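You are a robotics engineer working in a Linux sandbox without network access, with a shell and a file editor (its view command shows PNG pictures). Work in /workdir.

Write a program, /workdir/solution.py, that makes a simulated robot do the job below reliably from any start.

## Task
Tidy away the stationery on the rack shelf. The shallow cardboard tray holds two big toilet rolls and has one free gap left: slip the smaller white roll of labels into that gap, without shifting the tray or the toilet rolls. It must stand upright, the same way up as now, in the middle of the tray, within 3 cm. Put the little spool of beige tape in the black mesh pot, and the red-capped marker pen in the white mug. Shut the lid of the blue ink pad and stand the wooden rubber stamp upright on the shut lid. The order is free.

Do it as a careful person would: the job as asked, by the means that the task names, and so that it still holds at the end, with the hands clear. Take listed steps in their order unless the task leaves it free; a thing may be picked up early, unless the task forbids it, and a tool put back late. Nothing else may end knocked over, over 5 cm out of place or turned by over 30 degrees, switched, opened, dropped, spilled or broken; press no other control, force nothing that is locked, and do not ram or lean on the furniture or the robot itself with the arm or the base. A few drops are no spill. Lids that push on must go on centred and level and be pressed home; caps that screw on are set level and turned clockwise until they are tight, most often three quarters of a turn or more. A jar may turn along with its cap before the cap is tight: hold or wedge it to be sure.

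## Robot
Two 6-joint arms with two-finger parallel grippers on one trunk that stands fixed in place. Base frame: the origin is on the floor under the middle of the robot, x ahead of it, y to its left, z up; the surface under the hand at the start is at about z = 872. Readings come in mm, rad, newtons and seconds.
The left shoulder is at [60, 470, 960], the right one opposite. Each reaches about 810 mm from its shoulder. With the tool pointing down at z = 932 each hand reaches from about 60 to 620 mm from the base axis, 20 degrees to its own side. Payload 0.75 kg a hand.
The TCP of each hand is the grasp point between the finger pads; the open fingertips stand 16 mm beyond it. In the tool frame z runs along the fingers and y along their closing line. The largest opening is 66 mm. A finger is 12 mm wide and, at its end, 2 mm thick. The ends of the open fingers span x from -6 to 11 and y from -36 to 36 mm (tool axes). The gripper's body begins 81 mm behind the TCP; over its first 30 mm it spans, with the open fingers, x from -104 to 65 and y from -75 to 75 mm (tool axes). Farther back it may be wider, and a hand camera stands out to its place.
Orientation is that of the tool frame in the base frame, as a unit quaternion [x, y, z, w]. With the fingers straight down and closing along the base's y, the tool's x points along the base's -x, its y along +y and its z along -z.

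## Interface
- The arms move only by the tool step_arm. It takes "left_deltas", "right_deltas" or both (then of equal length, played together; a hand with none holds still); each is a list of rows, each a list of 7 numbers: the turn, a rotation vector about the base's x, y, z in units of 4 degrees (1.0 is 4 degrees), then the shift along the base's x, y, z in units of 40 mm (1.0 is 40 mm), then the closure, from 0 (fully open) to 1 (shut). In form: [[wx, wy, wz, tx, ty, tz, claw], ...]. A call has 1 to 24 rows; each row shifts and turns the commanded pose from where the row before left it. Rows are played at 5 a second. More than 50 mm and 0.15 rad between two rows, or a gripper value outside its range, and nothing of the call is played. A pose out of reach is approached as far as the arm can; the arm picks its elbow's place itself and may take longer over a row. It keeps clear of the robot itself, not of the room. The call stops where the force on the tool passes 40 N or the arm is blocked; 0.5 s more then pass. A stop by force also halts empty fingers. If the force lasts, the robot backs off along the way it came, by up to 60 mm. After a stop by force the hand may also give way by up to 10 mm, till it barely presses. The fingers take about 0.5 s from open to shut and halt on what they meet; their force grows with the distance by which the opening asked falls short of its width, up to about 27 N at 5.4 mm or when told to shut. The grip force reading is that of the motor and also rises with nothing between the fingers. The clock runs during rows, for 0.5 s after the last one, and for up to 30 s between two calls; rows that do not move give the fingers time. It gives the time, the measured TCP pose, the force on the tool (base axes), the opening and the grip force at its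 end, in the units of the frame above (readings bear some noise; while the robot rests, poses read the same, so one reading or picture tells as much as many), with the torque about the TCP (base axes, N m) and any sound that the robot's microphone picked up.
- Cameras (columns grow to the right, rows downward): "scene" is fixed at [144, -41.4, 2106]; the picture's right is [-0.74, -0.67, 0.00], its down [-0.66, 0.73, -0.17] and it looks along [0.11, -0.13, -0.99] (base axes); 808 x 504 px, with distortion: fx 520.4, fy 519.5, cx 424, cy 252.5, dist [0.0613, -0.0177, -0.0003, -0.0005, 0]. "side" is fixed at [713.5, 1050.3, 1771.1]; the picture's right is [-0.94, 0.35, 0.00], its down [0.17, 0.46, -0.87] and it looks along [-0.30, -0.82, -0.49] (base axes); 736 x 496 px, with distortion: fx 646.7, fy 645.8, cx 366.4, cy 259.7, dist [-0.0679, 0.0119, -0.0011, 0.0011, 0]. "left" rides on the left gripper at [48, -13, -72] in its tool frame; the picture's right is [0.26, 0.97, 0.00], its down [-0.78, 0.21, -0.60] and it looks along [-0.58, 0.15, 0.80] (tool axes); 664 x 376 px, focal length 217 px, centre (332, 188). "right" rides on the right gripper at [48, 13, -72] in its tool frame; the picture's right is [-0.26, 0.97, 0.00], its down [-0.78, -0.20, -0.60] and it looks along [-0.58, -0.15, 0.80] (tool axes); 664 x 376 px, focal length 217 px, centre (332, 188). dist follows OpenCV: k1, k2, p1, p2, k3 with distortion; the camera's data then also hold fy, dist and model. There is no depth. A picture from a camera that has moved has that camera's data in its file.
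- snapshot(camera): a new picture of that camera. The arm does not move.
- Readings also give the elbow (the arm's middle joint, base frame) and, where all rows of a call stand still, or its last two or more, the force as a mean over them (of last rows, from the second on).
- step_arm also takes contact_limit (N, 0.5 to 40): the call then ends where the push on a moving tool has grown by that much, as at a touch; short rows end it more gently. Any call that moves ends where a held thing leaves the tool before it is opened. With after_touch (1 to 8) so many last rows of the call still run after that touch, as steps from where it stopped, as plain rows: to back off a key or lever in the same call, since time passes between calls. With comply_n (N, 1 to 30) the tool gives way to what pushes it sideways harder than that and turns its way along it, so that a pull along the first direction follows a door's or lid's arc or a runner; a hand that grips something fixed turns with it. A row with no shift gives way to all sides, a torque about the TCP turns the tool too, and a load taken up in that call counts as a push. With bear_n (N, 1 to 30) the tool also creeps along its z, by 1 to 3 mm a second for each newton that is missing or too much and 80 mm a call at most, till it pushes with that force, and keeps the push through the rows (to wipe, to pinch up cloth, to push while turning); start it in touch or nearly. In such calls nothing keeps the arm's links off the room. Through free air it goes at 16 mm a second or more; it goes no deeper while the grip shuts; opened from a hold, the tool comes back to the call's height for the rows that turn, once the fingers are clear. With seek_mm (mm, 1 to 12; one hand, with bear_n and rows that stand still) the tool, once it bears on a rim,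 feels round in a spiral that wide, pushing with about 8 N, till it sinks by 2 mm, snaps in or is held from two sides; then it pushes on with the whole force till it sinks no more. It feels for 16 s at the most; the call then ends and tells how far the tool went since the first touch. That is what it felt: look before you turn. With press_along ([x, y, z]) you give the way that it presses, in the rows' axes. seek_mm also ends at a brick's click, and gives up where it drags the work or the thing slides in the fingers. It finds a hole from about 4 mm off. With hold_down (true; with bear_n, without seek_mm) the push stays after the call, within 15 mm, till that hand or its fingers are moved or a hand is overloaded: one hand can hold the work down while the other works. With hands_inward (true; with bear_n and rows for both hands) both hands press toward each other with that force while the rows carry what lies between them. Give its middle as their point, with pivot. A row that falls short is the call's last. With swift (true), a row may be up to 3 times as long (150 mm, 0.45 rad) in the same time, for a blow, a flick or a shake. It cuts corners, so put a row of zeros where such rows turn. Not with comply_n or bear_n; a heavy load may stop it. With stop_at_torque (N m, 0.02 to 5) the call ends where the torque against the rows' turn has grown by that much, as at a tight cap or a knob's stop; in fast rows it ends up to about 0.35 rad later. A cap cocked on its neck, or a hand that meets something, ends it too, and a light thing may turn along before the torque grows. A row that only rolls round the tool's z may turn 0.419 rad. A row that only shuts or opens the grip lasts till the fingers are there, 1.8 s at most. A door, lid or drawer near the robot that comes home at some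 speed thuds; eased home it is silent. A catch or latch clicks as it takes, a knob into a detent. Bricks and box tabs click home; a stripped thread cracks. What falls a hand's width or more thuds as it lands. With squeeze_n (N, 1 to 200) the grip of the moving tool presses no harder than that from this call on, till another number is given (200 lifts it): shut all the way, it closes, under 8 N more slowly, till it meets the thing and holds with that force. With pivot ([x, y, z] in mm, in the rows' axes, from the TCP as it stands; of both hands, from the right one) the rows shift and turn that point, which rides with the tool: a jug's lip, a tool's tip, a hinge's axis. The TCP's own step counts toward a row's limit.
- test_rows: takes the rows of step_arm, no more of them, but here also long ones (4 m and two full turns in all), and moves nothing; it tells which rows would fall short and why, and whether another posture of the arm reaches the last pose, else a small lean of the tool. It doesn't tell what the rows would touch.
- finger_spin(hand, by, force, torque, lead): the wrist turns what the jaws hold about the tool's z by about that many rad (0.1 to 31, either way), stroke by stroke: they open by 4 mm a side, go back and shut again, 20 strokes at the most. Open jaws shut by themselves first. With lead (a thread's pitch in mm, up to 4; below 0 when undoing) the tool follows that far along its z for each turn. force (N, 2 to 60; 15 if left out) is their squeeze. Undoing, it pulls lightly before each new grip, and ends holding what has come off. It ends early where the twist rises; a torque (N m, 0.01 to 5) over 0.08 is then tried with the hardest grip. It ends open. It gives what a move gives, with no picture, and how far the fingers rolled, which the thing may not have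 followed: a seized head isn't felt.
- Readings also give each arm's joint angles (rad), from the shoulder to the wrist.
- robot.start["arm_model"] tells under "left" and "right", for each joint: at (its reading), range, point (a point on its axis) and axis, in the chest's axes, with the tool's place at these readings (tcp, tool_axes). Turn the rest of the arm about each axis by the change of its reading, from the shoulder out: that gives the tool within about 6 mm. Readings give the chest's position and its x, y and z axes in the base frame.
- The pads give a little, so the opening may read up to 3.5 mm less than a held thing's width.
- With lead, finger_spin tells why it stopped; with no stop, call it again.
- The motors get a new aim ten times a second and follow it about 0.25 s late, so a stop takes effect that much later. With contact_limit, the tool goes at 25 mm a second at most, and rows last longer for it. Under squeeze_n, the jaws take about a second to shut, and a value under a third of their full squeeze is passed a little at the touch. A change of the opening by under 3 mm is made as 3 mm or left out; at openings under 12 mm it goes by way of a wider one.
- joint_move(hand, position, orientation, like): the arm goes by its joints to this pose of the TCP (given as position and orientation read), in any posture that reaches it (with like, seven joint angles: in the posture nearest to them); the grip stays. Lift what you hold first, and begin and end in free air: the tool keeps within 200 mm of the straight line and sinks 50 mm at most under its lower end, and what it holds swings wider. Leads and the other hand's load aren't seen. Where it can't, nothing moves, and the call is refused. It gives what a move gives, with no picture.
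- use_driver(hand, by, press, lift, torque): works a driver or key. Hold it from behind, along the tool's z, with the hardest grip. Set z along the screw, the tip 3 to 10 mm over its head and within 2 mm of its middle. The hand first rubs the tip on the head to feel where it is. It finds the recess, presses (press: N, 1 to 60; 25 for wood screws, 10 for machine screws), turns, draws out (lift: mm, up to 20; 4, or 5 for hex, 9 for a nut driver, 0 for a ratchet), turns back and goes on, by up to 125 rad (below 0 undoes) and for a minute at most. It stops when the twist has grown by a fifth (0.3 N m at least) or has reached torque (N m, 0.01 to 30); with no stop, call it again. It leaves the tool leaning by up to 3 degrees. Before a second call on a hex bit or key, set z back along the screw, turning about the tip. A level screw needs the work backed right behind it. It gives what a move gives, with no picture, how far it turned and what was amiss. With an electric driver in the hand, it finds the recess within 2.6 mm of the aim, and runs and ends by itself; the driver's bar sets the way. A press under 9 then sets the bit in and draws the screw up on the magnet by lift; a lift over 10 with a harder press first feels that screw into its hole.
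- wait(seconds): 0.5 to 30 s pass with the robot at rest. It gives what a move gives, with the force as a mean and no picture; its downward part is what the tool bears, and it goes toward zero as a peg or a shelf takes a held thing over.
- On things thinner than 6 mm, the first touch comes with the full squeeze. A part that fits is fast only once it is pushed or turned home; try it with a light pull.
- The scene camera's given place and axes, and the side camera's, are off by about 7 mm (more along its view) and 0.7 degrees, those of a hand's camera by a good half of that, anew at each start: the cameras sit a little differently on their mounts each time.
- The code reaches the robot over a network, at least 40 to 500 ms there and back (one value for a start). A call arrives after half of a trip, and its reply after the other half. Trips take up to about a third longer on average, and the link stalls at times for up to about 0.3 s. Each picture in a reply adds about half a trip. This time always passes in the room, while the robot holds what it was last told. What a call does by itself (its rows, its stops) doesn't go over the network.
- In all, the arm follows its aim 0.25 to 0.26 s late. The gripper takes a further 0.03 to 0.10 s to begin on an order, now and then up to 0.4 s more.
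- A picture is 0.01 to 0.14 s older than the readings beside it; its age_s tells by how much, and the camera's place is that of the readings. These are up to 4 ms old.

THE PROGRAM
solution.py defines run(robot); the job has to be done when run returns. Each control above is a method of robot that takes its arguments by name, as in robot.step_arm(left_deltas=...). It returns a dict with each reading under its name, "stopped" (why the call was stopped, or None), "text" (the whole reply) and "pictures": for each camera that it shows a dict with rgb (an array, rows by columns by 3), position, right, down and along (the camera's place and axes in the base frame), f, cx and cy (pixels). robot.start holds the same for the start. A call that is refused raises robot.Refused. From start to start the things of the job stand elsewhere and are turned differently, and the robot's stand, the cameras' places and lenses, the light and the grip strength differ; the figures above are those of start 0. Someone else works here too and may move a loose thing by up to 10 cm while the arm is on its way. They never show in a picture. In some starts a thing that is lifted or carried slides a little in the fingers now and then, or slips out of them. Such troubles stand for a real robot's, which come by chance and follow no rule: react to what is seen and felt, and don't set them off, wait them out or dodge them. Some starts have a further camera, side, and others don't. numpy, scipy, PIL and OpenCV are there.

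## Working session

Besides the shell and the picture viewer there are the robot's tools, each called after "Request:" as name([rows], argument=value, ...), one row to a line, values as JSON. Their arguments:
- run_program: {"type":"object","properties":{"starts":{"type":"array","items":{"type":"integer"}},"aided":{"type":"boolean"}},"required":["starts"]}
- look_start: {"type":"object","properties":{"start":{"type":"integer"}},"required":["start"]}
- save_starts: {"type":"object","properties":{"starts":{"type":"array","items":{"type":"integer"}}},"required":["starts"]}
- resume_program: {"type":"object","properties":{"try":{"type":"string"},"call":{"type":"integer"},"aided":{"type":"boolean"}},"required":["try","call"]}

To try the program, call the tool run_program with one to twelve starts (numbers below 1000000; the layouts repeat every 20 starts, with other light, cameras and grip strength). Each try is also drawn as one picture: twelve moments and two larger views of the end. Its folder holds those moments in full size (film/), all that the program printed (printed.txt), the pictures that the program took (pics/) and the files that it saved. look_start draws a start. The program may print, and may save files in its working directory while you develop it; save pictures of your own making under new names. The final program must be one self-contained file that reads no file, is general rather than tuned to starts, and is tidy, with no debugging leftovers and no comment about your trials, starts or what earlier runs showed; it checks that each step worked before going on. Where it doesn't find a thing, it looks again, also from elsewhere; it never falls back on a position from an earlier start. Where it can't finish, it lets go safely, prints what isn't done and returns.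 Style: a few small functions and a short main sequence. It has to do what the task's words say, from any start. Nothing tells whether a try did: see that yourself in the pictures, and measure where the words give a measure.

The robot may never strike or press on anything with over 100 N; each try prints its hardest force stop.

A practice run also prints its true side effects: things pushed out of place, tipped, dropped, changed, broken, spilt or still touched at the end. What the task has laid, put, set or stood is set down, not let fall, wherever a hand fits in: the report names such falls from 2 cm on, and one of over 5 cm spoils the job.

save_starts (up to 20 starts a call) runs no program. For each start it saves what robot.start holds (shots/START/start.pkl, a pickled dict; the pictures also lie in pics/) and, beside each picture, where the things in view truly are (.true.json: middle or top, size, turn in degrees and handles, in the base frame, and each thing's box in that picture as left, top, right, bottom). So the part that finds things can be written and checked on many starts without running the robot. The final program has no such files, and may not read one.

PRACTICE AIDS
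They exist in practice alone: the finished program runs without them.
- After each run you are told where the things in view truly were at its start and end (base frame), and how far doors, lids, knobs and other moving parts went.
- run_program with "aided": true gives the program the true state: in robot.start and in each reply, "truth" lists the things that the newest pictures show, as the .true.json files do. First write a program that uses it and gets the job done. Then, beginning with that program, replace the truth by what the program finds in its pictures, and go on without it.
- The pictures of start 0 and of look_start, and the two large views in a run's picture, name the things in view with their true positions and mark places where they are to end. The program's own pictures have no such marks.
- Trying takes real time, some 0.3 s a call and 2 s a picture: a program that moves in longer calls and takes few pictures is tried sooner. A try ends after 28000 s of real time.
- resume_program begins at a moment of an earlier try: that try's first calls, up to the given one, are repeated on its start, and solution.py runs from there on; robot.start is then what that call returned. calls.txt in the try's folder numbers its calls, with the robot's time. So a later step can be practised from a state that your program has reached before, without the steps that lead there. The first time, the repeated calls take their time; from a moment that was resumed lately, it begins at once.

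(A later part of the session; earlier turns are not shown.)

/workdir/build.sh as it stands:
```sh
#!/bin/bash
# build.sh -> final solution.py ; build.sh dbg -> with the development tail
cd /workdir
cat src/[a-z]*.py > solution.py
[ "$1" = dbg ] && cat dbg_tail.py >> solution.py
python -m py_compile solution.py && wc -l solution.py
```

```bash
cd /workdir && cat src/b2_filter.py src/c_arm_model.py src/d_arm.py
```

```text
class Filter:
    """Kalman filter over slots of six numbers."""

    def __init__(self):
        self.mean, self.cov = np.zeros(0), np.zeros((0, 0))

    def add(self, cov):
        self.mean, self.cov = np.r_[self.mean, np.zeros(6)], block_diag(self.cov, cov)
        return slice(len(self.mean) - 6, len(self.mean))

    def fade(self, slot, keep, sigma):
        """Keep a share of what is known about a slot, whose spread is otherwise `sigma`."""
        self.mean[slot] *= keep
        self.cov[slot] *= keep
        self.cov[:, slot] *= keep
        self.cov[slot, slot] += np.diag((1 - keep ** 2) * np.square(sigma))

    def jacobian(self, pose_of, slots):
        base, matrix = pose_of(), np.zeros((6, len(self.mean)))
        for i in np.r_[slots]:
            self.mean[i] += 1e-4
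            matrix[:, i] = between(base, pose_of()) / 1e-4
            self.mean[i] -= 1e-4
        return matrix

    def update(self, jacobian, spread, twist, information):
        gain = self.cov @ jacobian.T
        self.mean += gain @ np.linalg.solve(spread, twist)
        self.cov -= gain @ np.linalg.solve(np.eye(6) + information @ spread, information) @ gain.T
        self.cov = (self.cov + self.cov.T) / 2


# ---------------------------------------------------------------- arms

class Setback(Exception):
    """A step went wrong and has to be tried again."""


class Lost(Setback):
    """A thing is nowhere to be seen."""


def succeeds(action, *arguments):
    try:
        action(*arguments)
    except Setback as setback:
        print('setback:', setback)
        return False
    return True


def tool_axes(heading, tilt=0.0, roll=0.0):
    """The fingers point down, tilted toward the heading."""
    return about_z(heading) @ about_y(np.pi - tilt) @ about_z(roll)


def camera_pose(picture):
    axes = np.array([picture['right'], picture['down'], picture['along']]).T
    return frame(picture['position'], Rotation.from_matrix(axes).as_matrix())


class Chain:
    """Kinematics of one arm: waist, shoulder, elbow and a wrist of roll, pitch and roll."""

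    RANGE = np.array([(-2.0, -1.6, 0.3, -2.6, 0.35, -2.92), (2.0, 1.17, 3.0, 2.6, 2.12, 2.92)])
    BEND = np.array([0, 0.196, -0.196, 0, 0, 0])

    def __init__(self, model, chest):
        shoulder, elbow, wrist, tcp = np.array([model['point'][i] for i in (1, 3, 5)] + [model['tcp']])
        self.shoulder = shoulder + chest
        self.upper, self.fore, self.hand = np.linalg.norm([elbow - shoulder, wrist - elbow, tcp - wrist], axis=1)

    def pose(self, joints):
        waist, shoulder, elbow, roll, pitch, twist = joints + self.BEND
        upper = about_z(waist) @ about_y(shoulder)
        fore = upper @ about_y(elbow)
        tool = fore @ about_z(roll) @ about_y(pitch) @ about_z(twist)
        return frame(self.shoulder + self.upper * upper[:, 2] + self.fore * fore[:, 2] + self.hand * tool[:, 2], tool)

    def to_wrist(self, pose):
        return pose[:3, 3] - self.hand * pose[:3, 2] - self.shoulder

    def joints(self, pose):
        """The elbow-up joint angles for a pose; out of reach, the elbow is straight."""
        x, y, z = self.to_wrist(pose)
        cosine = (x * x + y * y + z * z - self.upper ** 2 - self.fore ** 2) / (2 * self.upper * self.fore)
        waist, elbow = np.arctan2(y, x), np.arccos(min(cosine, 1))
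        shoulder = np.arctan2(np.hypot(x, y), z) - np.arctan2(self.fore * np.sin(elbow),
                                                              self.upper + self.fore * np.cos(elbow))
        wrist = (about_z(waist) @ about_y(shoulder + elbow)).T @ pose[:3, :3]
        return np.array([waist, shoulder, elbow, np.arctan2(wrist[1, 2], wrist[0, 2]),
                         np.arccos(np.clip(wrist[2, 2], -1, 1)), np.arctan2(wrist[2, 1], -wrist[2, 0])]) - self.BEND

    def dead_band(self, joints):
        """How far the command leads each joint when it falls and when it rises; friction grows with the load."""
        shoulder = 0.7 + 0.003 * np.hypot(*self.to_wrist(self.pose(joints))[:2])
        return np.array([(-0.12, -shoulder, -0.65, -0.12, -0.15, -0.15), (0.12, 0, 0, 0.12, 0.15, 0.15)]) * DEG

    def overreach(self, pose):
        return np.linalg.norm(self.to_wrist(pose)) - (self.upper + self.fore - 20)

    def within_reach(self, pose):
        """The pose, leaned outward about the TCP as far as it takes to reach it."""
        for _ in range(6):
            if self.overreach(pose) < 0.2:
                break
            lever = np.cross(pose[:3, 2], unit(self.to_wrist(pose)))
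            angle = min(self.overreach(pose) / (self.hand * np.linalg.norm(lever) + 1), 0.3)
            pose = moved(pose, np.r_[0, 0, 0, angle * unit(lever)])
        return pose


class Arm:
    """An arm that is asked for true poses: it allows for its joints' offsets and dead bands."""

    OFFSETS = np.array([1.5, 1.5, 2, 4, 4, 4]) * DEG
    DRIFT = np.array([2, 2, 2, 0.35 * DEG, 0.35 * DEG, 0.35 * DEG])
    MOUNT = np.array([4, 4, 4, 0.3 * DEG, 0.3 * DEG, 0.3 * DEG])
    WIDE, ALOFT = 66.0, SHELF + 125

    def __init__(self, robot, side, belief):
        self.robot, self.side, self.belief = robot, side, belief
        model, chest = robot.start['arm_model'][side], np.array(robot.start['chest position'])
        self.chain = Chain(model, chest)
        tool = frame(chest + model['tcp'], Rotation.from_matrix(np.transpose(model['tool_axes'])).as_matrix())
        self.nominal_mount = np.linalg.inv(tool) @ camera_pose(robot.start['pictures'][side])
        self.home = frame(self.chain.shoulder + (230, 0, 190), tool_axes(0))
        self.joints, self.opening = self.chain.joints(tool), robot.start[side + '_grip_width']
        self.wind_up, self.closure, self.calibrations, self.load = np.zeros(6), 0.0, 0, None
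        self.offsets = belief.add(self.offset_spread())
        self.drift, self.mount = belief.add(np.diag(self.DRIFT ** 2)), belief.add(np.diag(self.MOUNT ** 2))
        hulls = finger_hulls(self.opening)
        self.fingers = Thing('fingers', [Part(c, INK, lined=i < 2) for i, c in enumerate(hulls[:4])], 1.1)
        self.fingers.base, self.fingers.slot, self.fingers.holder = np.eye(4), belief.add(np.zeros((6, 6))), self

    def offset_spread(self):
        """The joints may be off by degrees, but in such a way that the TCP stays within millimetres."""
        working = np.array([0, 0.4, 1.2, 0, 1.5, 0])
        levers = np.array([between(self.chain.pose(working), self.chain.pose(working + step))[:3] / 1e-3
                           for step in 1e-3 * np.eye(6)])
        return np.linalg.inv(np.diag(self.OFFSETS ** -2) + levers @ levers.T / 4 ** 2)

    def pose(self, joints=None):
        joints = self.joints if joints is None else joints
        return moved(self.chain.pose(joints + self.belief.mean[self.offsets]), self.belief.mean[self.drift])

    def solve(self, pose):
        return self.chain.joints(moved(pose, -self.belief.mean[self.drift])) - self.belief.mean[self.offsets]

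    def lens(self):
        """The camera's pose in the tool frame."""
        return moved(self.nominal_mount, self.belief.mean[self.mount])

    def camera(self):
        return self.pose() @ self.lens()

    def grasp(self):
        """The tool's pose in the frame of the thing that it holds."""
        return np.linalg.inv(moved(self.load.base, self.belief.mean[self.load.slot]))

    def note(self, reading):
        """Take in a new reading of the tool's pose."""
        travel = np.linalg.norm(between(self.chain.pose(self.joints), reading) * (1, 1, 1, 150, 150, 150))
        self.belief.fade(self.drift, np.exp(-travel / 250), self.DRIFT)
        self.joints = self.chain.joints(reading)

    def view(self):
        picture = self.robot.snapshot(camera=self.side)['pictures'][self.side]
        self.note(camera_pose(picture) @ np.linalg.inv(self.nominal_mount))
        return View(picture)

    def play(self, rows, **options):
        for first in range(0, len(rows), 24):
            try:
                reply = self.robot.step_arm(**{self.side + '_deltas': rows[first:first + 24]}, **options)
            except self.robot.Refused as refusal:
                raise Setback(refusal) from None
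            axes = Rotation.from_quat(reply[self.side + '_orientation']).as_matrix()
            self.note(frame(reply[self.side + '_position'], axes))
            self.opening = reply[self.side + '_grip_width']
            if reply['stopped']:
                self.wind_up = np.zeros(6)
            if self.load and self.closure == 1 and self.opening < 2.5:
                lost, self.load = self.load, None
                lost.base, lost.holder, lost.missing = self.pose() @ lost.base, None, True
                raise Setback(f'the {lost.name} has slipped out of the fingers')
            if reply['stopped']:
                raise Setback(reply['stopped'])

    def follow(self, poses):
        """Pass through poses; each joint's command leads it by its dead band."""
        rows, aim = [], self.chain.pose(self.joints + self.wind_up)
        targets = np.array([self.solve(pose) for pose in poses])
        changes = np.diff([self.joints, *targets], axis=0)
        if np.abs(changes).max() > 1:
            raise Setback('the way would flip the wrist')
        for joints, change in zip(targets, changes):
            low, high = self.chain.dead_band(joints)
            self.wind_up = np.clip(self.wind_up + change * (high - low) / (0.08 * DEG), low, high)
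            twist = between(aim, self.chain.pose(joints + self.wind_up))
            count = int(max(np.linalg.norm(twist[:3]) / 42, np.linalg.norm(twist[3:]) / 0.14)) + 1
            rows += count * [[*(twist[3:] / (4 * DEG * count)), *(twist[:3] / (40 * count)), self.closure]]
            aim = moved(aim, twist)
        self.play(rows + [[0, 0, 0, 0, 0, 0, self.closure]])

    def grip(self, opening):
        self.closure = 1 - opening / self.WIDE
        self.play(2 * [[0, 0, 0, 0, 0, 0, self.closure]])

    def line(self, goal, pace=20):
        """Go straight, by `pace` mm a row."""
        start = self.pose()
        twist = between(start, goal)
        count = int(np.linalg.norm(twist * (1, 1, 1, 150, 150, 150)) / pace) + 1
        self.follow([self.chain.within_reach(moved(start, twist * (k + 1) / count)) for k in range(count)])

    def settle(self, goal, pace=20, tolerance=1.3, limits=(10, 5, 5)):
        """Go straight, then take up what the joints' friction has left. A stretched arm is less exact."""
        for limit in limits:
            self.line(goal, pace)
            miss = np.linalg.norm(between(self.pose(), self.chain.within_reach(goal))[:3])
            miss *= np.sin(min(self.joints[2] + Chain.BEND[2], np.pi / 2))
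            if miss < tolerance:
                break
            if miss > limit:
                raise Setback('something holds the hand up')

    def land(self, goal):
        """Come down to a pose; the last millimetres are the most exact when they are gone separately."""
        self.settle(shifted(goal, 15 * UP), 20, 2)
        self.line(shifted(goal, 6 * UP), 6)
        self.settle(goal, 4)

    def outer_points(self):
        points = [*finger_hulls(self.opening), box((-113, 61), (-28, 28), [-90]), box((-37, 29), (-75, 75), [-70])]
        if self.load:
            points.append(placed(np.linalg.inv(self.grasp()), np.vstack(self.load.hulls())))
        return np.vstack(points)

    def aloft(self, pose):
        """The pose, raised till hand and load pass over everything on the shelf."""
        points = self.outer_points()
        for _ in range(3):
            pose = self.chain.within_reach(shifted(pose, max(self.ALOFT - placed(pose, points)[:, 2].min(), 0) * UP))
        return pose

    def travel(self, goal):
        """Rise, then swing over to the place above the goal."""
        if self.aloft(self.pose())[2, 3] > self.pose()[2, 3] + 8:
            self.line(self.aloft(self.pose()))
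        end = self.solve(self.aloft(goal))
        count = int(np.abs((end - self.joints) / (0.06, 0.07, 0.1, 0.12, 0.12, 0.13)).max() + 0.9)
        if count:
            self.follow([self.aloft(self.pose(joints)) for joints in np.linspace(self.joints, end, count + 1)[1:]])

    def withdraw(self):
        """Rise clear of everything and open the fingers wide."""
        self.travel(self.pose())
        if self.closure and not self.load:
            self.grip(self.WIDE)
```

```bash
cd /workdir && cat src/e_world.py src/f_handling.py
```

```text
# ---------------------------------------------------------------- the things on the shelf

class World:
    """The arms and the things, and what the pictures have told about them."""

    FOUND, KEPT = 0.76, 0.55
    FIT_NOISE = np.diag(np.square([0.3, 0.3, 0.6, 0.3 * DEG, 0.3 * DEG, 0.3 * DEG]))
    HELD = (2, 2, 2, 4, 4, 4)
    LEVELS = (0, 4, 17, 102)
    LOOKOUTS = ((440, -290), (280, -280), (280, -70), (420, -90), (300, -520), (490, -540), (310, 130), (430, 130),
                (200, 40), (200, -200), (210, -420), (230, -660), (400, -660), (560, -400), (520, -140))

    def __init__(self, robot):
        self.belief, self.view = Filter(), None
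        self.arms = self.right, self.left = Arm(robot, 'right', self.belief), Arm(robot, 'left', self.belief)
        self.working = self.right
        self.rolls = [toilet_roll(), toilet_roll()]
        self.labels, self.tape, self.pot, self.mug = label_roll(), tape_spool(), pen_pot(), mug()
        self.pen, self.stamp, self.pad = marker_pen(), rubber_stamp(), ink_pad()
        self.tray, self.rack, self.pad_place = cardboard_tray(), rack(), None
        self.things = [*self.rolls, self.pad, self.labels, self.mug, self.pot, self.tape, self.pen, self.stamp]
        for thing in self.things:
            thing.slot = self.belief.add(np.zeros((6, 6)))

    def pose(self, thing):
        if thing is self.tray:
            a, b = sorted((self.pose(roll)[:3, 3] for roll in self.rolls), key=lambda place: place[1])
            return frame((a + b) / 2, about_z(np.arctan2(b[1] - a[1], b[0] - a[0])))
        pose = moved(thing.base, self.belief.mean[thing.slot])
        return thing.holder.pose() @ pose if thing.holder else pose

    def expect(self, thing, pose, sigma, holder=None):
        """Start afresh on a thing's pose, given in the holder's frame if it has one."""
        thing.base, thing.holder, thing.missing = pose, holder, False
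        self.belief.fade(thing.slot, 0, np.multiply(sigma, (1, 1, 1, DEG, DEG, DEG)))

    def doubt(self, thing, sigma):
        """Allow for a thing having been nudged."""
        self.belief.cov[thing.slot, thing.slot] += np.diag(np.square([sigma, sigma, 0, 0, 0, sigma * DEG * bool(thing.key)]))

    def scene(self, without=(), seen_from=np.eye(4)):
        known = [thing for thing in self.things if not thing.missing]
        known += [self.tray] if all(roll.base is not None for roll in self.rolls) else []
        return [(thing, np.linalg.inv(seen_from) @ self.pose(thing)) for thing in known if thing not in without]

    def outline(self, thing, camera):
        return Outline(self.view, thing, np.linalg.inv(camera) @ self.pose(thing), self.scene([thing], camera))

    def fit(self, arm, thing, start, least, in_view):
        """Fit a thing from the pose `start` on. A fit with the support and the share in view asked is taken in,
        and its support is returned."""
        def relative():
            return np.linalg.inv(arm.camera()) @ self.pose(thing)
        jacobian = self.belief.jacobian(relative, (arm.offsets, arm.drift, arm.mount, thing.slot))
        spread = jacobian @ self.belief.cov @ jacobian.T + self.FIT_NOISE
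        others = self.scene([thing], arm.camera())
        twist, information = fit_outline(self.view, thing, relative(), spread, others, start)
        (support,), (share,) = Outline(self.view, thing, moved(relative(), twist), others).support()
        if support < least * thing.clarity or share < in_view or twist @ np.linalg.solve(spread, twist) > 30:
            return 0
        self.belief.update(jacobian, spread, twist, information)
        return support

    def track(self, arm, thing, shifts):
        """Look for a thing at small shifts from where it is expected."""
        camera = arm.camera()
        shifts = shifts @ camera[:3, :3]
        support, share = self.outline(thing, camera).support(shifts)
        best = shifts[np.argmax(support * (share > 0.25) - 0.004 * np.linalg.norm(shifts, axis=1))]
        return self.fit(arm, thing, shifted(np.linalg.inv(camera) @ self.pose(thing), best), self.KEPT, 0.25) > 0

    def free_spots(self, thing, area):
        """Patches of the places in an area where a thing could rest: on the shelf or, once moved, on other things."""
        others = [(other, np.linalg.inv(pose)) for other, pose in self.scene([thing])
                  if not other.holder and not (other is self.tray and thing in self.rolls)]

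        def clearance(points, things):
            return np.min([np.full(len(points), 99), *(other.distance(placed(to, points)) for other, to in things)], 0)
        steps = box(np.arange(-22.5, 23, 3), np.arange(-22.5, 23, 3), [0])
        levels = SHELF + np.array(self.LEVELS if thing.handled else [0])
        for tile in box(*(np.arange(low + 24, high + 24, 48) for low, high in area.T), levels):
            spots = tile + steps
            if tile[2] > SHELF:
                spots = spots[clearance(spots - 2.5 * UP, [pair for pair in others if not pair[0].hollow]) < 0]
            if len(spots):
                spots = spots[(clearance(spots + 9 * UP, others) > 3) & (clearance(spots + 2 * UP, others) > 0)]
            if len(spots):
                yield spots

    def candidates(self, arm, thing, patches, rest, yaws):
        """The best supported poses of a thing on patches of places."""
        to_camera, found = np.linalg.inv(arm.camera()), []
        others = self.scene([thing], arm.camera())
        for spots in patches:
            keys = placed(to_camera, spots + placed(rest, (thing.key or thing.parts[0].centre[2]) * UP))
            tints, keep = (values[0] for values in self.view.at(self.view.pixels(keys)[None]))
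            keep &= np.linalg.norm(keys, axis=1) < 480
            if thing.key:
                keep &= likeness(tints - tint(STEEL), thing.parts[0].tint - tint(STEEL)) > 0.8
            for yaw in yaws if keep.any() else ():
                pose = to_camera @ frame(spots.mean(0), about_z(yaw)) @ rest
                shifts = (spots[keep] - spots.mean(0)) @ to_camera[:3, :3].T
                support, share = Outline(self.view, thing, pose, others).support(shifts, 2.5)
                scores = support * np.clip(share / 0.3 - 1.2, 0, 1)
                found.append((scores.max(), shifted(pose, shifts[scores.argmax()])))
        return [pose for score, pose in sorted(found, key=lambda item: -item[0])[:3] if score > 0.35 * thing.clarity]

    def search(self, arm, thing, radius=None):
        """Look for a thing all over the shelf, or within a radius of its last place, and take the best fit."""
        def state():
            return thing.parts, thing.base, thing.missing, self.belief.mean.copy(), self.belief.cov.copy()
        before, fits, known = state(), [(0, state())], thing.base is not None
        last = self.pose(thing) if known else np.eye(4)
        patches = list(self.free_spots(thing, last[:2, 3] + [[-radius], [radius]] if radius else WORK_AREA))
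        for parts, rest, yaws in thing.rests if known else thing.rests[:1]:
            thing.parts = parts
            sigma = (50, 50, 0.3, 0.1, 0.1, 30 if thing.key else 0) if rest[2, 2] == 1 else (50, 50, 5, 10, 10, 30)
            for pose in self.candidates(arm, thing, patches, rest, heading_of(last) + np.array(yaws) * DEG):
                thing.parts = parts
                self.expect(thing, arm.camera() @ pose, sigma)
                fits.append((self.fit(arm, thing, pose, self.FOUND, 0.6), state()))
                thing.parts, thing.base, thing.missing, self.belief.mean[:], self.belief.cov[:] = before
        support, best = max(fits, key=lambda fit: fit[0])
        thing.parts, thing.base, thing.missing, self.belief.mean[:], self.belief.cov[:] = best
        return support > 0

    def look(self, arm):
        """Take a picture. Returns the things that it shows, and those that it should show but does not."""
        self.view, shown, absent = arm.view(), [], []
        span = np.arange(-12, 12.1, 1.5)
        if arm.calibrations < 3 and arm.opening > arm.WIDE - 1:
            arm.calibrations += self.track(arm, arm.fingers, box(span, span, span))
        self.view.cover([placed(np.linalg.inv(arm.lens()), hull) for hull in finger_hulls(arm.opening)])
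        if arm.load:
            self.expect(arm.load, np.linalg.inv(arm.grasp()), self.HELD, arm)
        for thing in sorted(self.things, key=lambda thing: (thing.missing, not thing.holder)):
            if thing.stowed or thing.holder not in (None, arm):
                continue
            if thing.missing:
                shown += [thing] if self.search(arm, thing) else []
                continue
            (support,), (share,) = self.outline(thing, arm.camera()).support()
            shifts = box(span[::2], span[::2], span[::2]) if thing.holder else box(span, span, [0])
            if share > 0.25 and self.track(arm, thing, shifts):
                shown.append(thing)
            elif share > 0.4 and not thing.holder:
                if self.search(arm, thing, 140):
                    shown.append(thing)
                elif support < 0.25 * thing.clarity:
                    absent.append(thing)
        if self.pad_place is None and self.pad in shown:
            self.pad_place = self.pose(self.pad)
        return shown, absent

    def watch(self, arm, thing, planned):
        """Look, and give up an approach if the thing is no longer where the plan has it."""
        self.doubt(thing, 1)
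        absent = self.look(arm)[1]
        change = between(planned, self.pose(thing)) * (1, 1, 1, 60, 60, 60)
        if thing in absent or np.linalg.norm(change) > 16:
            raise Setback(f'the {thing.name} has moved')

    def distance(self, arm, thing):
        return np.linalg.norm(self.pose(thing)[:3, 3] - arm.chain.shoulder)

    def use(self, arm):
        """Make room for an arm by sending the other one home."""
        if arm is not self.working:
            self.working.travel(self.working.home)
        self.working = arm
        return arm

    def sweep(self, things):
        """Look from place after place until none of the things is missing."""
        places = np.array(self.LOOKOUTS)
        if things[0].base is not None:
            places = places[np.argsort(np.linalg.norm(places + (20, 0) - self.pose(things[0])[:2, 3], axis=1))]
        for x, y in places:
            if not any(thing.missing for thing in things):
                return
            arm = self.use(self.left if y > 0 else self.right)
            arm.travel(frame((x, y, SHELF + 245), tool_axes(-0.25 if y > 0 else 0.25)))
            self.look(arm)
        if any(thing.missing for thing in things):
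            raise Lost('not found: ' + ', '.join(thing.name for thing in things if thing.missing))

    def viewpoints(self, arm, thing):
        """Poses from which the hand's camera has a close and free view of a thing, the best first."""
        place, rated = self.pose(thing)[:3, 3], []
        self.view.cover([placed(np.linalg.inv(arm.lens()), hull) for hull in finger_hulls(arm.opening)])
        x, y, _ = place - arm.chain.shoulder
        held = arm.load and np.linalg.inv(arm.lens()) @ np.linalg.inv(arm.grasp())
        for turn, shift in product((0, -0.7, 0.7), box((-60, -20, 20, 60), (-70, 0, 70), (170, 205))):
            axes = tool_axes(np.arctan2(y, x) + turn)
            pose = arm.aloft(frame(place + axes @ shift * (1, 1, -1), axes))
            camera, joints = pose @ arm.lens(), arm.solve(pose)
            others = self.scene([thing, arm.load], camera) + ([(arm.load, held)] if arm.load else [])
            relative = np.linalg.inv(camera) @ self.pose(thing)
            share = Outline(self.view, thing, relative, others).support()[1][0]
            slant = np.hypot(*(camera[:2, 3] - place[:2]))
            if abs(pose[1, 3] + 115) < 585 and (joints == joints.clip(*Chain.RANGE)).all():
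                rated.append((share - slant / 700 - 0.02 * np.abs(joints - arm.joints).sum(), pose))
        return [pose for _, pose in sorted(rated, key=lambda item: -item[0])]

    def inspect(self, thing):
        """Make sure of a thing's place by a look from close by; returns the arm that looked."""
        self.doubt(thing, 4)
        for choice in (0, 5, 12, 0):
            self.sweep([thing])
            arm = self.use(min(self.arms, key=lambda arm: (not arm.load, self.distance(arm, thing))))
            poses = self.viewpoints(arm, thing)
            if poses:
                arm.travel(poses[min(choice, len(poses) - 1)])
                if thing in self.look(arm)[0]:
                    return arm
            thing.missing = choice > 0
        raise Setback(f'no clear view of the {thing.name}')


# ---------------------------------------------------------------- planning and handling

PICK_HEIGHTS, PLACE_HEIGHTS = (110, 60, 25, 0), (112, 75, 40, 12, 0)
TOO_RISKY, REACH = 90, 800


def pinch(point, heading, tilt=0.0, roll=0.0, depth=11):
    """The tool's pose when a point lies between the pads, `depth` beyond the TCP."""
    axes = tool_axes(heading, tilt, roll)
    return frame(point - axes @ (5.3, 0, depth), axes)


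def all_round(pose, cost=0.0):
    return [(frame(axes=about_z(turn * DEG)) @ pose, cost) for turn in range(0, 360, 10)]


def way_in(arm, pose, heights, direction=UP):
    """Poses that lead down to a pose."""
    return [arm.chain.within_reach(shifted(pose, h * direction)) if h else pose for h in heights]


def risk_meter(world, arm, opening, without=(), load=np.zeros((0, 3))):
    """A function that rates a list of tool poses by how near they come to joint limits and obstacles."""
    hand = gripper_skin(opening)
    obstacles = []
    for thing, pose in world.scene(without) + [(world.rack, frame(SHELF * UP))]:
        corners = placed(pose, np.vstack(thing.hulls()))
        obstacles.append((thing, np.linalg.inv(pose), corners.min(0) - 20, corners.max(0) + 20))

    def risk(poses):
        joints = np.array([arm.solve(pose) for pose in poses])
        beyond = np.maximum(Chain.RANGE[0] - joints, joints - Chain.RANGE[1]).max()
        total = 4 * np.exp(min(beyond / 0.08, 0)) + 2000 * max(beyond, 0) + 2 * np.abs(joints[:, 3]).max()
        total += 200 * (np.abs(np.diff(joints, axis=0)) > 1).any()
        total += 10 * np.exp(min(arm.chain.overreach(poses[-1]), 0) / 12) + 10 * max(*map(arm.chain.overreach, poses), 0)
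        points = np.vstack([placed(pose, hand) for pose in poses] + [placed(pose, load) + 8 * UP for pose in poses])
        gaps = [placed(poses[-1], hand[hand[:, 2] < -10])[:, 2].min() - SHELF]
        low_corner, high_corner = points.min(0), points.max(0)
        for thing, to_thing, low, high in obstacles:
            if (low < high_corner).all() and (high > low_corner).all():
                near = points[points[:, 2] < high[2]]
                near = near[((near > low) & (near < high)).all(1)]
                gaps.append(thing.distance(placed(to_thing, near)).min(initial=30))
        return total + sum(40 * np.exp(-gap / 3) if gap > 0 else 150 - 30 * gap for gap in gaps)
    return risk


def minimise(cost, bounds, start=None):
    best = differential_evolution(cost, bounds, x0=start, seed=0, popsize=max(8, 24 // len(bounds)), maxiter=6 * len(bounds),
                                  tol=0.02, mutation=(0.4, 0.9), recombination=0.85, polish=False)
    return best.fun, best.x


@dataclass
class Errand:
    """Taking a thing to a target and setting it down.

    `grasps` holds families of tool poses in the thing's frame, each pose with a cost; those of a family serve equally
    well for setting down. The fingers open to `opening` round a `width`. `goal(values, grasp)` gives the thing's last pose and its cost, for values within `bounds`;
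    the thing comes in against `direction`."""

    world: World
    thing: Thing
    target: Thing
    grasps: list
    opening: float
    width: float
    goal: callable
    bounds: list
    direction: tuple = (0, 0, 1)
    touches_down: bool = True

    def placing_cost(self, arm, grasp):
        load = placed(np.linalg.inv(grasp), skin(self.thing.hulls(), 7))
        risk = risk_meter(self.world, arm, self.width + 10, [self.thing], load)

        def cost(values):
            pose, extra = self.goal(values, grasp)
            return extra + risk(way_in(arm, pose @ grasp, PLACE_HEIGHTS, np.array(self.direction)))
        return cost

    def choose(self):
        """The arm, the grasp and the goal's values that are best for both ends of the errand."""
        world, picks, best = self.world, [], (2 * TOO_RISKY, None)
        for arm in world.arms:
            if max(world.distance(arm, self.thing), world.distance(arm, self.target)) < REACH:
                risk = risk_meter(world, arm, self.opening, [self.thing])
                for family in self.grasps:
                    costs = [extra + risk(way_in(arm, world.pose(self.thing) @ grasp, PICK_HEIGHTS))
                             for grasp, extra in family]
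                    picks.append((min(costs), arm, family[np.argmin(costs)][0]))
        for cost, arm, grasp in sorted(picks, key=lambda pick: pick[0]):
            if cost < min(best[0] - 8, TOO_RISKY):
                placing, values = minimise(self.placing_cost(arm, grasp), self.bounds)
                if placing < TOO_RISKY and cost + placing < best[0]:
                    best = cost + placing, arm, grasp, values
        if best[1] is None:
            raise Setback(f'no safe way to take the {self.thing.name}')
        return best[1:]

    def pick(self, arm, grasp):
        world, thing = self.world, self.thing
        planned = world.pose(thing)
        world.use(arm).travel(way_in(arm, planned @ grasp, PICK_HEIGHTS)[0])
        for height in PICK_HEIGHTS[1:-1]:
            arm.line(shifted(world.pose(thing) @ grasp, height * UP))
            world.watch(arm, thing, planned)
            if arm.opening > self.opening + 3:
                arm.grip(self.opening)
        arm.land(world.pose(thing) @ grasp)
        world.watch(arm, thing, planned)
        arm.grip(0)
        if abs(arm.opening - self.width) > 4:
            arm.grip(self.opening)
            raise Setback(f'the fingers missed the {thing.name}')
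        origin = world.pose(thing)
        world.expect(thing, np.linalg.inv(arm.pose()) @ origin, world.HELD, arm)
        arm.load, thing.handled = thing, True
        arm.line(shifted(arm.pose(), 15 * UP), 5)
        world.look(arm)
        return origin

    def place(self, arm, values):
        world, direction = self.world, np.array(self.direction)
        world.inspect(self.target)
        planned = world.pose(self.target)
        cost, values = minimise(self.placing_cost(arm, arm.grasp()), self.bounds, values)
        if cost > TOO_RISKY + 20:
            raise Setback(f'no safe way to set the {self.thing.name} down')

        def tool(height):
            return shifted(self.goal(values, arm.grasp())[0] @ arm.grasp(), height * direction)
        world.use(arm).travel(tool(PLACE_HEIGHTS[0]))
        for height in PLACE_HEIGHTS[:-1]:
            arm.settle(tool(height), 12, 2)
            world.watch(arm, self.target, planned)
            if self.placing_cost(arm, arm.grasp())(values) > cost + 40:
                raise Setback(f'the {self.thing.name} has slid in the fingers')
        arm.settle(tool(0), 4, 1.3, (12, 12) if self.touches_down else (10, 5, 5))

    def put_back(self, arm, origin):
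        self.world.use(arm).travel(origin @ arm.grasp())
        arm.land(origin @ arm.grasp())

    def release(self, arm):
        self.world.expect(self.thing, self.world.pose(self.thing), (3, 3, 1.5, 3, 3, 5 if self.thing.key else 0))
        arm.load = None
        arm.grip(self.width + 10)
        arm.line(shifted(arm.pose(), 35 * UP), 9)
        arm.withdraw()

    def run(self):
        self.world.inspect(self.thing)
        arm, grasp, values = self.choose()
        origin = self.pick(arm, grasp)
        for _ in range(4):
            if arm.load and succeeds(self.place, arm, values):
                return self.release(arm)
        if arm.load:
            succeeds(self.put_back, arm, origin)
        if arm.load:
            self.release(arm)
        raise Setback(f'the {self.thing.name} has to be taken again')
```

```bash
cd /workdir && cat src/g_job.py; cat dbg_tail.py; cat my/mode_drop.py; cat smoke.py; cat seek.py
```

```text
# ---------------------------------------------------------------- the job

def labels_are_in_gap(world):
    world.sweep(world.rolls)
    world.inspect(world.labels)
    pose = np.linalg.inv(world.pose(world.tray)) @ world.pose(world.labels)
    return np.hypot(*pose[:2, 3]) < 27 and pose[2, 3] < 10 and pose[2, 2] > 0.98


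def put_labels_in_gap(world):
    """One finger goes into the core. The roll comes in from the side where the gap widens."""
    def goal(values, _):
        return world.pose(world.tray) @ frame((0, 17, 4.5), about_z(values[0])), 0
    grasps = [all_round(pinch((-1.2, side * 22, 40), 0, depth=16)) for side in (-1, 1)]
    direction = UP + 0.3 * world.pose(world.tray)[:3, 1]
    Errand(world, world.labels, world.rolls[0], grasps, 38, 24, goal, [(-np.pi, np.pi)], direction).run()


def holds(world, container, thing, zone, colour, area):
    """Whether a thing is not to be seen on the shelf, while its colour shows in the container."""
    for _ in range(2):
        if not thing.missing:
            return False
        thing.stowed = False
        arm = world.inspect(container)
        pose = np.linalg.inv(arm.camera()) @ world.pose(container)
        if thing.missing and world.view.area(placed(pose, zone), colour) > area:
            thing.stowed = True
            return True
    return False


def stow(world, thing, container, grasps, opening, width, stem, least_fall):
    """Lower a thing into a container as far as the hand fits. `stem(grasp)` is the frame at its lower end."""
    def goal(values, grasp):
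        yaw, lean_x, lean_y, x, y, fall = values
        foot = world.pose(container)[:3, 3] + (x, y, container.hollow[1] + 1 + fall)
        pose = frame(foot, spin((lean_x, lean_y, 0)) @ about_z(yaw)) @ np.linalg.inv(stem(grasp))
        return pose, 0.6 * fall + 2 * max(fall - 38, 0) + 12 * np.hypot(lean_x, lean_y) + 0.3 * np.hypot(x, y)
    bounds = [(-np.pi, np.pi), (-0.35, 0.35), (-0.35, 0.35), (-14, 14), (-14, 14), (least_fall, 46)]
    Errand(world, thing, container, grasps, opening, width, goal, bounds, touches_down=least_fall < 5).run()
    thing.missing = True


def tape_is_in_pot(world):
    return holds(world, world.pot, world.tape, lathe((30, 10), (30, 35)), BEIGE, 300)


def put_tape_in_pot(world):
    """The spool is held by its upper pin, so that the fingers follow it into the pot."""
    grasps = [all_round(pinch((0, 0, 32 + 5 * np.cos(tilt) + 5 * np.sin(tilt)), 0, tilt), 10 * tilt)
              for tilt in np.array([10, 20, 30, 40]) * DEG]
    stow(world, world.tape, world.pot, grasps, 18, 6.5, lambda _: np.eye(4), 18)


def pen_is_in_mug(world):
    return holds(world, world.mug, world.pen, lathe((35, 95), (65, 125), (35, 140)), RED, 40)


def put_pen_in_mug(world):
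    """The pen is taken aslant near one end, so that the other end can hang down."""
    def stem(grasp):
        x, turn = (110.6, -90) if grasp[0, 3] < 44 else (-23, 90)
        return frame((x, 0, PEN_AXIS), about_y(turn * DEG))

    def grasp_at(x, tilt, roll, lean):
        pose = frame(PEN_AXIS * UP, about_x(lean)) @ pinch((x, 0, 0), np.pi * (x > 44), tilt, roll, depth=16)
        lowest = placed(pose, np.vstack(finger_hulls(17)))[:, 2].min()
        return pose @ frame((0, 0, (1.5 - lowest) / pose[2, 2])), 8 * roll + 40 * abs(lean)
    grasps = [[grasp_at(x, tilt * DEG, roll, lean * DEG) for lean in range(-24, 25, 8)]
              for x, tilt, roll in product((14, 76, -6, 94), (20, 31, 42, 8), (0, np.pi))]
    stow(world, world.pen, world.mug, grasps, 32, 17, stem, 2)


def lid_angle(world):
    return next(angle for angle, parts in PAD_FORMS.items() if parts is world.pad.parts)


def lid_is_shut(world):
    world.search(world.inspect(world.pad), world.pad, 95)
    return lid_angle(world) == SHUT


def approach_pad(world, stroke, bounds, opening):
    """Plan a stroke of the fingers at the ink pad and bring them to its start; returns the arm and the stroke.

    `stroke(values)` gives the tool's poses and their cost, for values within `bounds`."""
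    def plan(arm):
        past_all, past_others = risk_meter(world, arm, opening), risk_meter(world, arm, opening, [world.pad])

        def cost(values):
            poses, extra = stroke(values)
            return extra + past_all(way_in(arm, poses[0], PICK_HEIGHTS)) + past_others(poses[::2])
        return *minimise(cost, bounds), arm
    plans = [plan(arm) for arm in world.arms if world.distance(arm, world.pad) < REACH]
    risk, values, arm = min(plans, key=lambda item: item[0], default=(np.inf, None, None))
    if risk > TOO_RISKY:
        raise Setback('no safe way to the ink pad')
    planned = world.pose(world.pad)
    world.use(arm).travel(shifted(stroke(values)[0][0], PICK_HEIGHTS[0] * UP))
    arm.grip(opening)
    for height in (55, 30, 0):
        arm.settle(shifted(stroke(values)[0][0], height * UP), 12, 2)
        world.watch(arm, world.pad, planned)
    return arm, [arm.chain.within_reach(pose) for pose in stroke(values)[0]]


def raise_lid(world):
    """The open lid is pinched by its side wall and stood upright; the pad comes along toward its place."""
    def stroke(values):
        side, roll, slant, share, turn = values
        pad, axes = world.pose(world.pad), about_x(slant) @ about_z(np.copysign(np.pi / 2, roll))
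        grasp = frame((np.copysign(53.2, side), -44, 5.5 - 4.9 * abs(np.sin(slant))) - axes @ (5.3, 0, 16), axes)
        back = between(pad, world.pad_place)
        twist = np.r_[share * back[:2], 2, 0, 0, back[5] + turn]
        poses = [moved(pad, k * twist) @ lid_frame(angle + k * (UPRIGHT - angle)) @ grasp for k in np.linspace(0, 1, 20)]
        return [poses[0] @ frame((0, 0, -14)), *poses], 10 * (1 - share) + 50 * turn ** 2 + 10 * abs(slant)
    angle = lid_angle(world)
    arm, poses = approach_pad(world, stroke, [(-1, 1), (-1, 1), (-0.95, 0.95), (0, 1), (-0.9, 0.9)], 16)
    arm.settle(poses[1], 4)
    before = world.pose(world.pad) @ lid_frame(angle)
    arm.grip(0)
    arm.follow(poses[2:])
    after = poses[-1] @ np.linalg.inv(poses[1]) @ before @ np.linalg.inv(lid_frame(UPRIGHT))
    world.expect(world.pad, frame((*after[:2, 3], SHELF), about_z(heading_of(after))), (8, 8, 0.3, 0.1, 0.1, 8))
    world.pad.parts = PAD_FORMS[UPRIGHT]
    arm.grip(16)
    arm.line(arm.pose() @ frame((0, 0, -30)), 6)
    arm.withdraw()


def shut_lid(world):
    """The shut fingertips come down behind the lid and lead it round its hinge."""
    def stroke(values):
        tips = [placed(world.pose(world.pad) @ lid_frame(angle), (0, -54, 8)) for angle in np.linspace(122, 0, 21)]
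        return [pinch(tip + 5 * np.sin(values[1]) * UP, *values, depth=16) for tip in tips], 20 * values[1]
    if lid_angle(world) == FLAT:
        return raise_lid(world)
    if abs(between(world.pad_place, world.pose(world.pad))[5]) > 26 * DEG and succeeds(raise_lid, world):
        return
    arm, poses = approach_pad(world, stroke, [(-np.pi, np.pi), (0, 0.7), (-np.pi, np.pi)], 0)
    arm.follow(poses)
    arm.line(poses[-1])
    world.pad.parts = PAD_FORMS[SHUT]
    arm.withdraw()


def pad_is_in_place(world):
    if not lid_is_shut(world):
        raise Lost('the lid is not shut')
    astray = between(world.pad_place, world.pose(world.pad))
    return np.linalg.norm(astray[:3]) < 38 and abs(np.sin(astray[5])) < 0.4


def push_pad_back(world):
    """The open fingers push against one side of the shut pad."""
    def stroke(values):
        side, roll, tilt = values
        pad, heading = world.pose(world.pad), round(side) * np.pi / 2
        facing, back = pad[:3, :3] @ about_z(heading), between(pad, world.pad_place)
        ahead, aside, _ = back[:3] @ facing
        ahead = max(ahead, 10)
        shift = facing @ (ahead, np.clip(aside, -0.4 * ahead, 0.4 * ahead), 0)
        twist = np.r_[shift, 0, 0, np.clip(np.arctan(np.tan(back[5])), -ahead / 150, ahead / 150)]
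        tip = about_z(heading) @ (-8 - (36 if round(side) % 2 else 54.5), 0, 7)
        pusher = pinch(tip, heading, tilt, np.pi * (roll > 0), depth=16)
        poses = [moved(pad, share * twist) @ pusher for share in np.linspace(0, 1, 20)]
        return [shifted(poses[0], -16 * facing[:, 0]), *poses], 0.8 * np.linalg.norm(back[:3] - shift)
    arm, poses = approach_pad(world, stroke, [(-2.49, 1.49), (-1, 1), (-0.4, 0.6)], 46)
    before = world.pose(world.pad)
    arm.follow(poses[1:])
    world.expect(world.pad, poses[-1] @ np.linalg.inv(poses[1]) @ before, (8, 8, 0.3, 0.1, 0.1, 8))
    arm.line(poses[-3])
    arm.withdraw()


def stamp_is_on_lid(world):
    if not lid_is_shut(world):
        raise Setback('the lid is not shut')
    world.inspect(world.stamp)
    pose = np.linalg.inv(world.pose(world.pad)) @ world.pose(world.stamp)
    return np.hypot(*pose[:2, 3]) < 20 and pose[2, 3] > 8 and pose[2, 2] > 0.98


def stand_stamp_on_lid(world):
    def goal(values, _):
        return world.pose(world.pad) @ frame((0, 0, 17), about_z(values[0])), 4 * abs(np.sin(values[0]))
    grasps = [all_round(pinch((0, 0, 60), 0, tilt, depth=3), 20 * tilt) for tilt in np.arange(0, 85, 12) * DEG]
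    Errand(world, world.stamp, world.pad, grasps, 56, 29, goal, [(-np.pi, np.pi)]).run()


STEPS = (('the label roll is not in the gap', labels_are_in_gap, put_labels_in_gap),
         ('the tape is not in the pot', tape_is_in_pot, put_tape_in_pot),
         ('the lid is not shut', lid_is_shut, shut_lid),
         ('the ink pad is out of its place', pad_is_in_place, push_pad_back),
         ('the stamp is not on the lid', stamp_is_on_lid, stand_stamp_on_lid),
         ('the pen is not in the mug', pen_is_in_mug, put_pen_in_mug))


def achieve(world, is_done, do, tries=5):
    """Do a step until a look shows that it is done."""
    for left in range(tries, -1, -1):
        try:
            if is_done(world):
                return True
            if left:
                do(world)
        except Setback as setback:
            print('setback:', setback)
            succeeds(world.working.withdraw)
            if isinstance(setback, Lost):
                break
    return False


def run(robot):
    world = World(robot)
    succeeds(world.sweep, world.things)
    for _ in ('do', 'make sure'):
        undone = [complaint for complaint, is_done, do in STEPS if not achieve(world, is_done, do)]
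    succeeds(world.working.travel, world.working.home)
    print('not done: ' + '; '.join(undone) if undone else 'all done')


# ======================= development only =======================
import pickle as _pk, time as _tm, builtins as _bi
np.set_printoptions(precision=1, suppress=True, linewidth=220)
_LOG, _FOCUS, _SUM = [], [], []
_F = open('dbg.txt', 'w')
def _p(*a): _bi.print(*a, file=_F, flush=True)
def print(*a):
    _p('>>>', *a); _SUM.append(f'[{_RB.n}] ' + ' '.join(map(str, a)).replace('setback: ', '').replace('the force on the tool passed its limit ', '')[:70])
_NAMES = {'label roll': 'label roll', 'tape spool': 'tape roll on its spool', 'mesh pot': 'pen pot', 'mug': 'mug', 'marker pen': 'marker pen', 'stamp': 'rubber stamp', 'ink pad': 'ink pad', 'toilet roll': 'toilet roll'}
class _Rob:
    def __init__(s, r): s.r = r; s.start = r.start; s.Refused = r.Refused; s.n = 0; s.truth = None; s.t = 0
    def step_arm(s, **k):
        s.n += 1; r = s.r.step_arm(**k); s.t = r['time']; s.last = r
        _LOG.append(('step', k, r))
        extra = [l for l in r['text'].split('\n') if not l.startswith(('time', 'left_', 'right_', 'chest', 'left joints', 'right joints', 'truth', 'stops so far'))]
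        if extra: _p(f'   [{s.n}] t={s.t}', ' | '.join(extra)[:260])
        return r
    def snapshot(s, camera):
        s.n += 1; r = s.r.snapshot(camera=camera); s.truth = r.get('truth'); s.pic = r['pictures'][camera]
        _LOG.append(('snap', camera, r)); return r
def _overlay(w, arm, shown):
    im = np.ascontiguousarray(arm.robot.pic['rgb'][:, :, ::-1]); v = w.view
    for t, p in w.scene((), arm.camera()):
        o = Outline(v, t, p, w.scene([t], arm.camera()))
        if len(o.points):
            for u in v.pixels(o.points):
                if abs(u).max() < 3000: cv2.circle(im, tuple(np.round(u).astype(int)), 0, (0, 255, 0) if t in shown else (0, 0, 255), -1)
    cv2.putText(im, str(arm.robot.n), (4, 370), 0, .7, (0, 255, 255), 2)
    cv2.imwrite(f'ov_{arm.robot.n:03d}.jpg', im, [cv2.IMWRITE_JPEG_QUALITY, 92])
_look = World.look
def look(w, arm):
    t0 = _tm.time(); shown, absent = _look(w, arm); rb = arm.robot; out = []
    for t in shown + absent:
        sup, sh = w.outline(t, arm.camera()).support()
        out.append(f"{'' if t in shown else '!'}{t.name[:4]} {sup[0]:.2f}/{sh[0]:.1f}".replace('0.', '.') + (f'@{lid_angle(w)}' if t is w.pad else ''))
    _p(f'[{rb.n}] {arm.side[0]}{arm.calibrations} {arm.pose()[:3,3].round()} w{arm.opening:.0f} {_tm.time()-t0:.0f}s:', ' '.join(out))
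    out = []
    for t in _FOCUS if rb.truth else ():
        c = [x for x in rb.truth if x['name'] == _NAMES[t.name]]
        if c and t.base is not None:
            P = w.pose(t); mid = placed(P, {'marker pen': (43.8, 0, 9), 'stamp': (0, 0, 39), 'tape spool': (0, 0, 21), 'label roll': (0, 0, 26), 'mesh pot': (0, 0, 49), 'mug': (0, 0, 47), 'ink pad': (0, 0, 7), 'toilet roll': (0, 0, 53)}[t.name])
            c = min(c, key=lambda x: np.linalg.norm(x['centre'] - mid)); ce = np.array(c['centre'])
            if t.name == 'mug': ce = ce - about_z(c['yaw'] * DEG)[:, 0] * 19
            out.append(f"{t.name[:4]} {ce.round()} tilt {c.get('tilt')}/{np.degrees(np.arccos(min(P[2,2],1))):.0f} err {mid-ce}")
    if out: _p('        T', ' | '.join(out))
    _overlay(w, arm, shown); return shown, absent
World.look = look
_choose = Errand.choose
def choose(s):
    _FOCUS[:] = [s.thing, s.target]; t0 = _tm.time(); arm, g, v = _choose(s); P = s.world.pose(s.thing) @ g
    _p(f'== {s.thing.name}: {arm.side} tool z {(P[:3,2]*100).round()} q {np.degrees(arm.solve(P)).round()} ({_tm.time()-t0:.0f}s)'); return arm, g, v
Errand.choose = choose
_min = minimise
def minimise(c, b, *a):
    f, x = _min(c, b, *a); _p(f'      plan {f:.1f}', x.round(2).tolist()); return f, x
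_grip = Arm.grip
def grip(s, o, **k):
    _grip(s, o, **k); _p(f"   [{s.robot.n}] grip {o} -> {s.opening}")
Arm.grip = grip
_settle = Arm.settle
def settle(s, g, *a):
    n = s.robot.n; _settle(s, g, *a); _p(f"   [{s.robot.n}] settle x{s.robot.n-n} err {between(s.chain.within_reach(g), s.pose())[:3]} F{np.round(s.robot.last[s.side+'_wrist_force'])}")
Arm.settle = settle
_area = View.area
def area(s, c, col):
    a = _area(s, c, col); _p(f'      area {a:.0f}'); return a
View.area = area
_run = run
def _mode(rb):
    import os
    if not os.path.exists('/workdir/my/mode.py'): return _run(rb)
    exec(open('/workdir/my/mode.py').read(), globals()); mode(rb)
def run(robot):
    global _RB
    _RB = _Rob(robot); t0 = _tm.time()
    try: _mode(_RB)
    finally:
        _bi.print('; '.join(_SUM)[-700:], '| real', round(_tm.time() - t0))
        _pk.dump((robot.start, _LOG), open('log.pkl', 'wb'))
def mode(rb):
    """lets go once of each thing at a random moment of its carry"""
    import zlib
    rng = np.random.default_rng(zlib.crc32(rb.start['pictures']['right']['rgb'].tobytes()))
    budget = {}; play = Arm.play
    def dropping(s, rows, **k):
        if s.load and s.closure == 1:
            left = budget.setdefault(s.load.name, int(rng.uniform(4, 62)))
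            if 0 < left <= len(rows):
                budget[s.load.name] = -1; name = s.load.name
                play(s, rows[:left], **k); print('DROP', name[:5], s.pose()[:3,3].round())
                rb.step_arm(**{s.side + '_deltas': 3 * [[0]*6 + [1 - (s.opening + 9) / 66]]})
                rb.step_arm(**{s.side + '_deltas': 3 * [[.0,0,0,0,0,.25] + [1 - (s.opening + 9) / 66]]})
                return play(s, 2 * [[0]*6 + [1]])
            budget[s.load.name] -= len(rows)
        play(s, rows, **k)
    Arm.play = dropping
    _run(rb)
"""replays a log through the present source as far as the calls agree in kind"""
import sys,glob,traceback
from replay import *
src=''.join(open(f).read() for f in sorted(glob.glob('/workdir/src/[a-z]*.py')))
def hook(ns,w,arm,n,T): print(n,end=' ',flush=True)
try: replay(sys.argv[1],hook,int(sys.argv[2]),src)
except AssertionError as e: print('diverged',e)
"""searches with the present source on the pictures of a log: python seek.py RUN thing first last"""
import sys,glob,time
from replay import *
new={}; exec(compile(''.join(open(f).read() for f in sorted(glob.glob('/workdir/src/[a-z]*.py'))),'new','exec'),new)
run,attr,a,b=sys.argv[1],sys.argv[2],int(sys.argv[3]),int(sys.argv[4])
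TN={'labels':'label roll','tape':'tape roll on its spool','pen':'marker pen','stamp':'rubber stamp'}[attr]; MID={'labels':(0,0,26),'tape':(0,0,21),'pen':(43.8,0,9),'stamp':(0,0,39)}[attr]
def hook(ns,w,arm,n,T):
    if n<a or arm.load: return
    import copy
    old=getattr(w,attr); th=new[{'labels':'label_roll','tape':'tape_spool','pen':'marker_pen','stamp':'rubber_stamp'}[attr]]()
    th.slot,th.base,th.handled=old.slot,old.base,True
    W=new['World'].__new__(new['World']); W.__dict__.update(w.__dict__); W.things=[th if t is old else t for t in w.things]
    keep=w.belief.mean.copy(),w.belief.cov.copy(); t0=time.time(); S=[]
    W.fit=lambda *x: (S.append(new['World'].fit(W,*x)),S[-1])[1]
    if W.search(arm,th):
        P=W.pose(th); t=T.get(TN,{}); print(n,f'{max(S):.2f}','err',new['placed'](P,MID)-t.get('centre',0),'tilt',round(np.degrees(np.arccos(min(P[2,2],1)))),t.get('tilt'),f'{time.time()-t0:.0f}s',flush=True)
    else: print(n,'-',end=' ',flush=True)
    w.belief.mean[:],w.belief.cov[:]=keep
replay(run,hook,b)
```

```bash
cd /workdir && export OMP_NUM_THREADS=1 && (timeout 500 python seek.py 020_start9 tape 60 230 > my/a.txt 2>&1 &) ; (timeout 500 python smoke.py 020_start14 100 > my/b.txt 2>&1); sleep 100; cat my/a.txt; echo; cat my/b.txt; grep -n "==" runs/020_start9/dbg.txt
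```

```text
61 0.81 err [-4.3  0.2 -0. ] tilt 0 1 4s
85 - 88 - 93 - 95 - 98 - 106 - 108 - 109 - 111 - 112 - 116 - 119 - 123 - 
2 4 6 8 10 12 15 18 20 23 26 30 33 36 39 41 43 45 52 54 57 60 64 67 70 75 78 82 84 86 93 95 96 99 9:== label roll: right tool z [  -0.    0. -100.] q [ 33.  -2. 119.   1.  62. 123.] (1s)
49:== tape spool: right tool z [  9. -49. -87.] q [ 61.  22.  93. -17.  89. 145.] (42s)
110:== stamp: left tool z [  -0.    0. -100.] q [-70.  30.  72.   1.  77. 141.] (3s)
149:== marker pen: right tool z [ 14.   2. -99.] q [  3. -25. 149.   2.  47.  -5.] (8s)
```

```bash
cd /workdir && sleep 120; cat my/a.txt; cmp my/mode.py my/mode_drop.py; ./build.sh dbg
```

```text
61 0.81 err [-4.3  0.2 -0. ] tilt 0 1 4s
85 - 88 - 93 - 95 - 98 - 106 - 108 - 109 - 111 - 112 - 116 - 119 - 123 - 148 - 150 - 153 - 156 - 159 - 163 - 188 - 190 - 192 - 195 - 196 - 198 - 200 - 1339 solution.py
```

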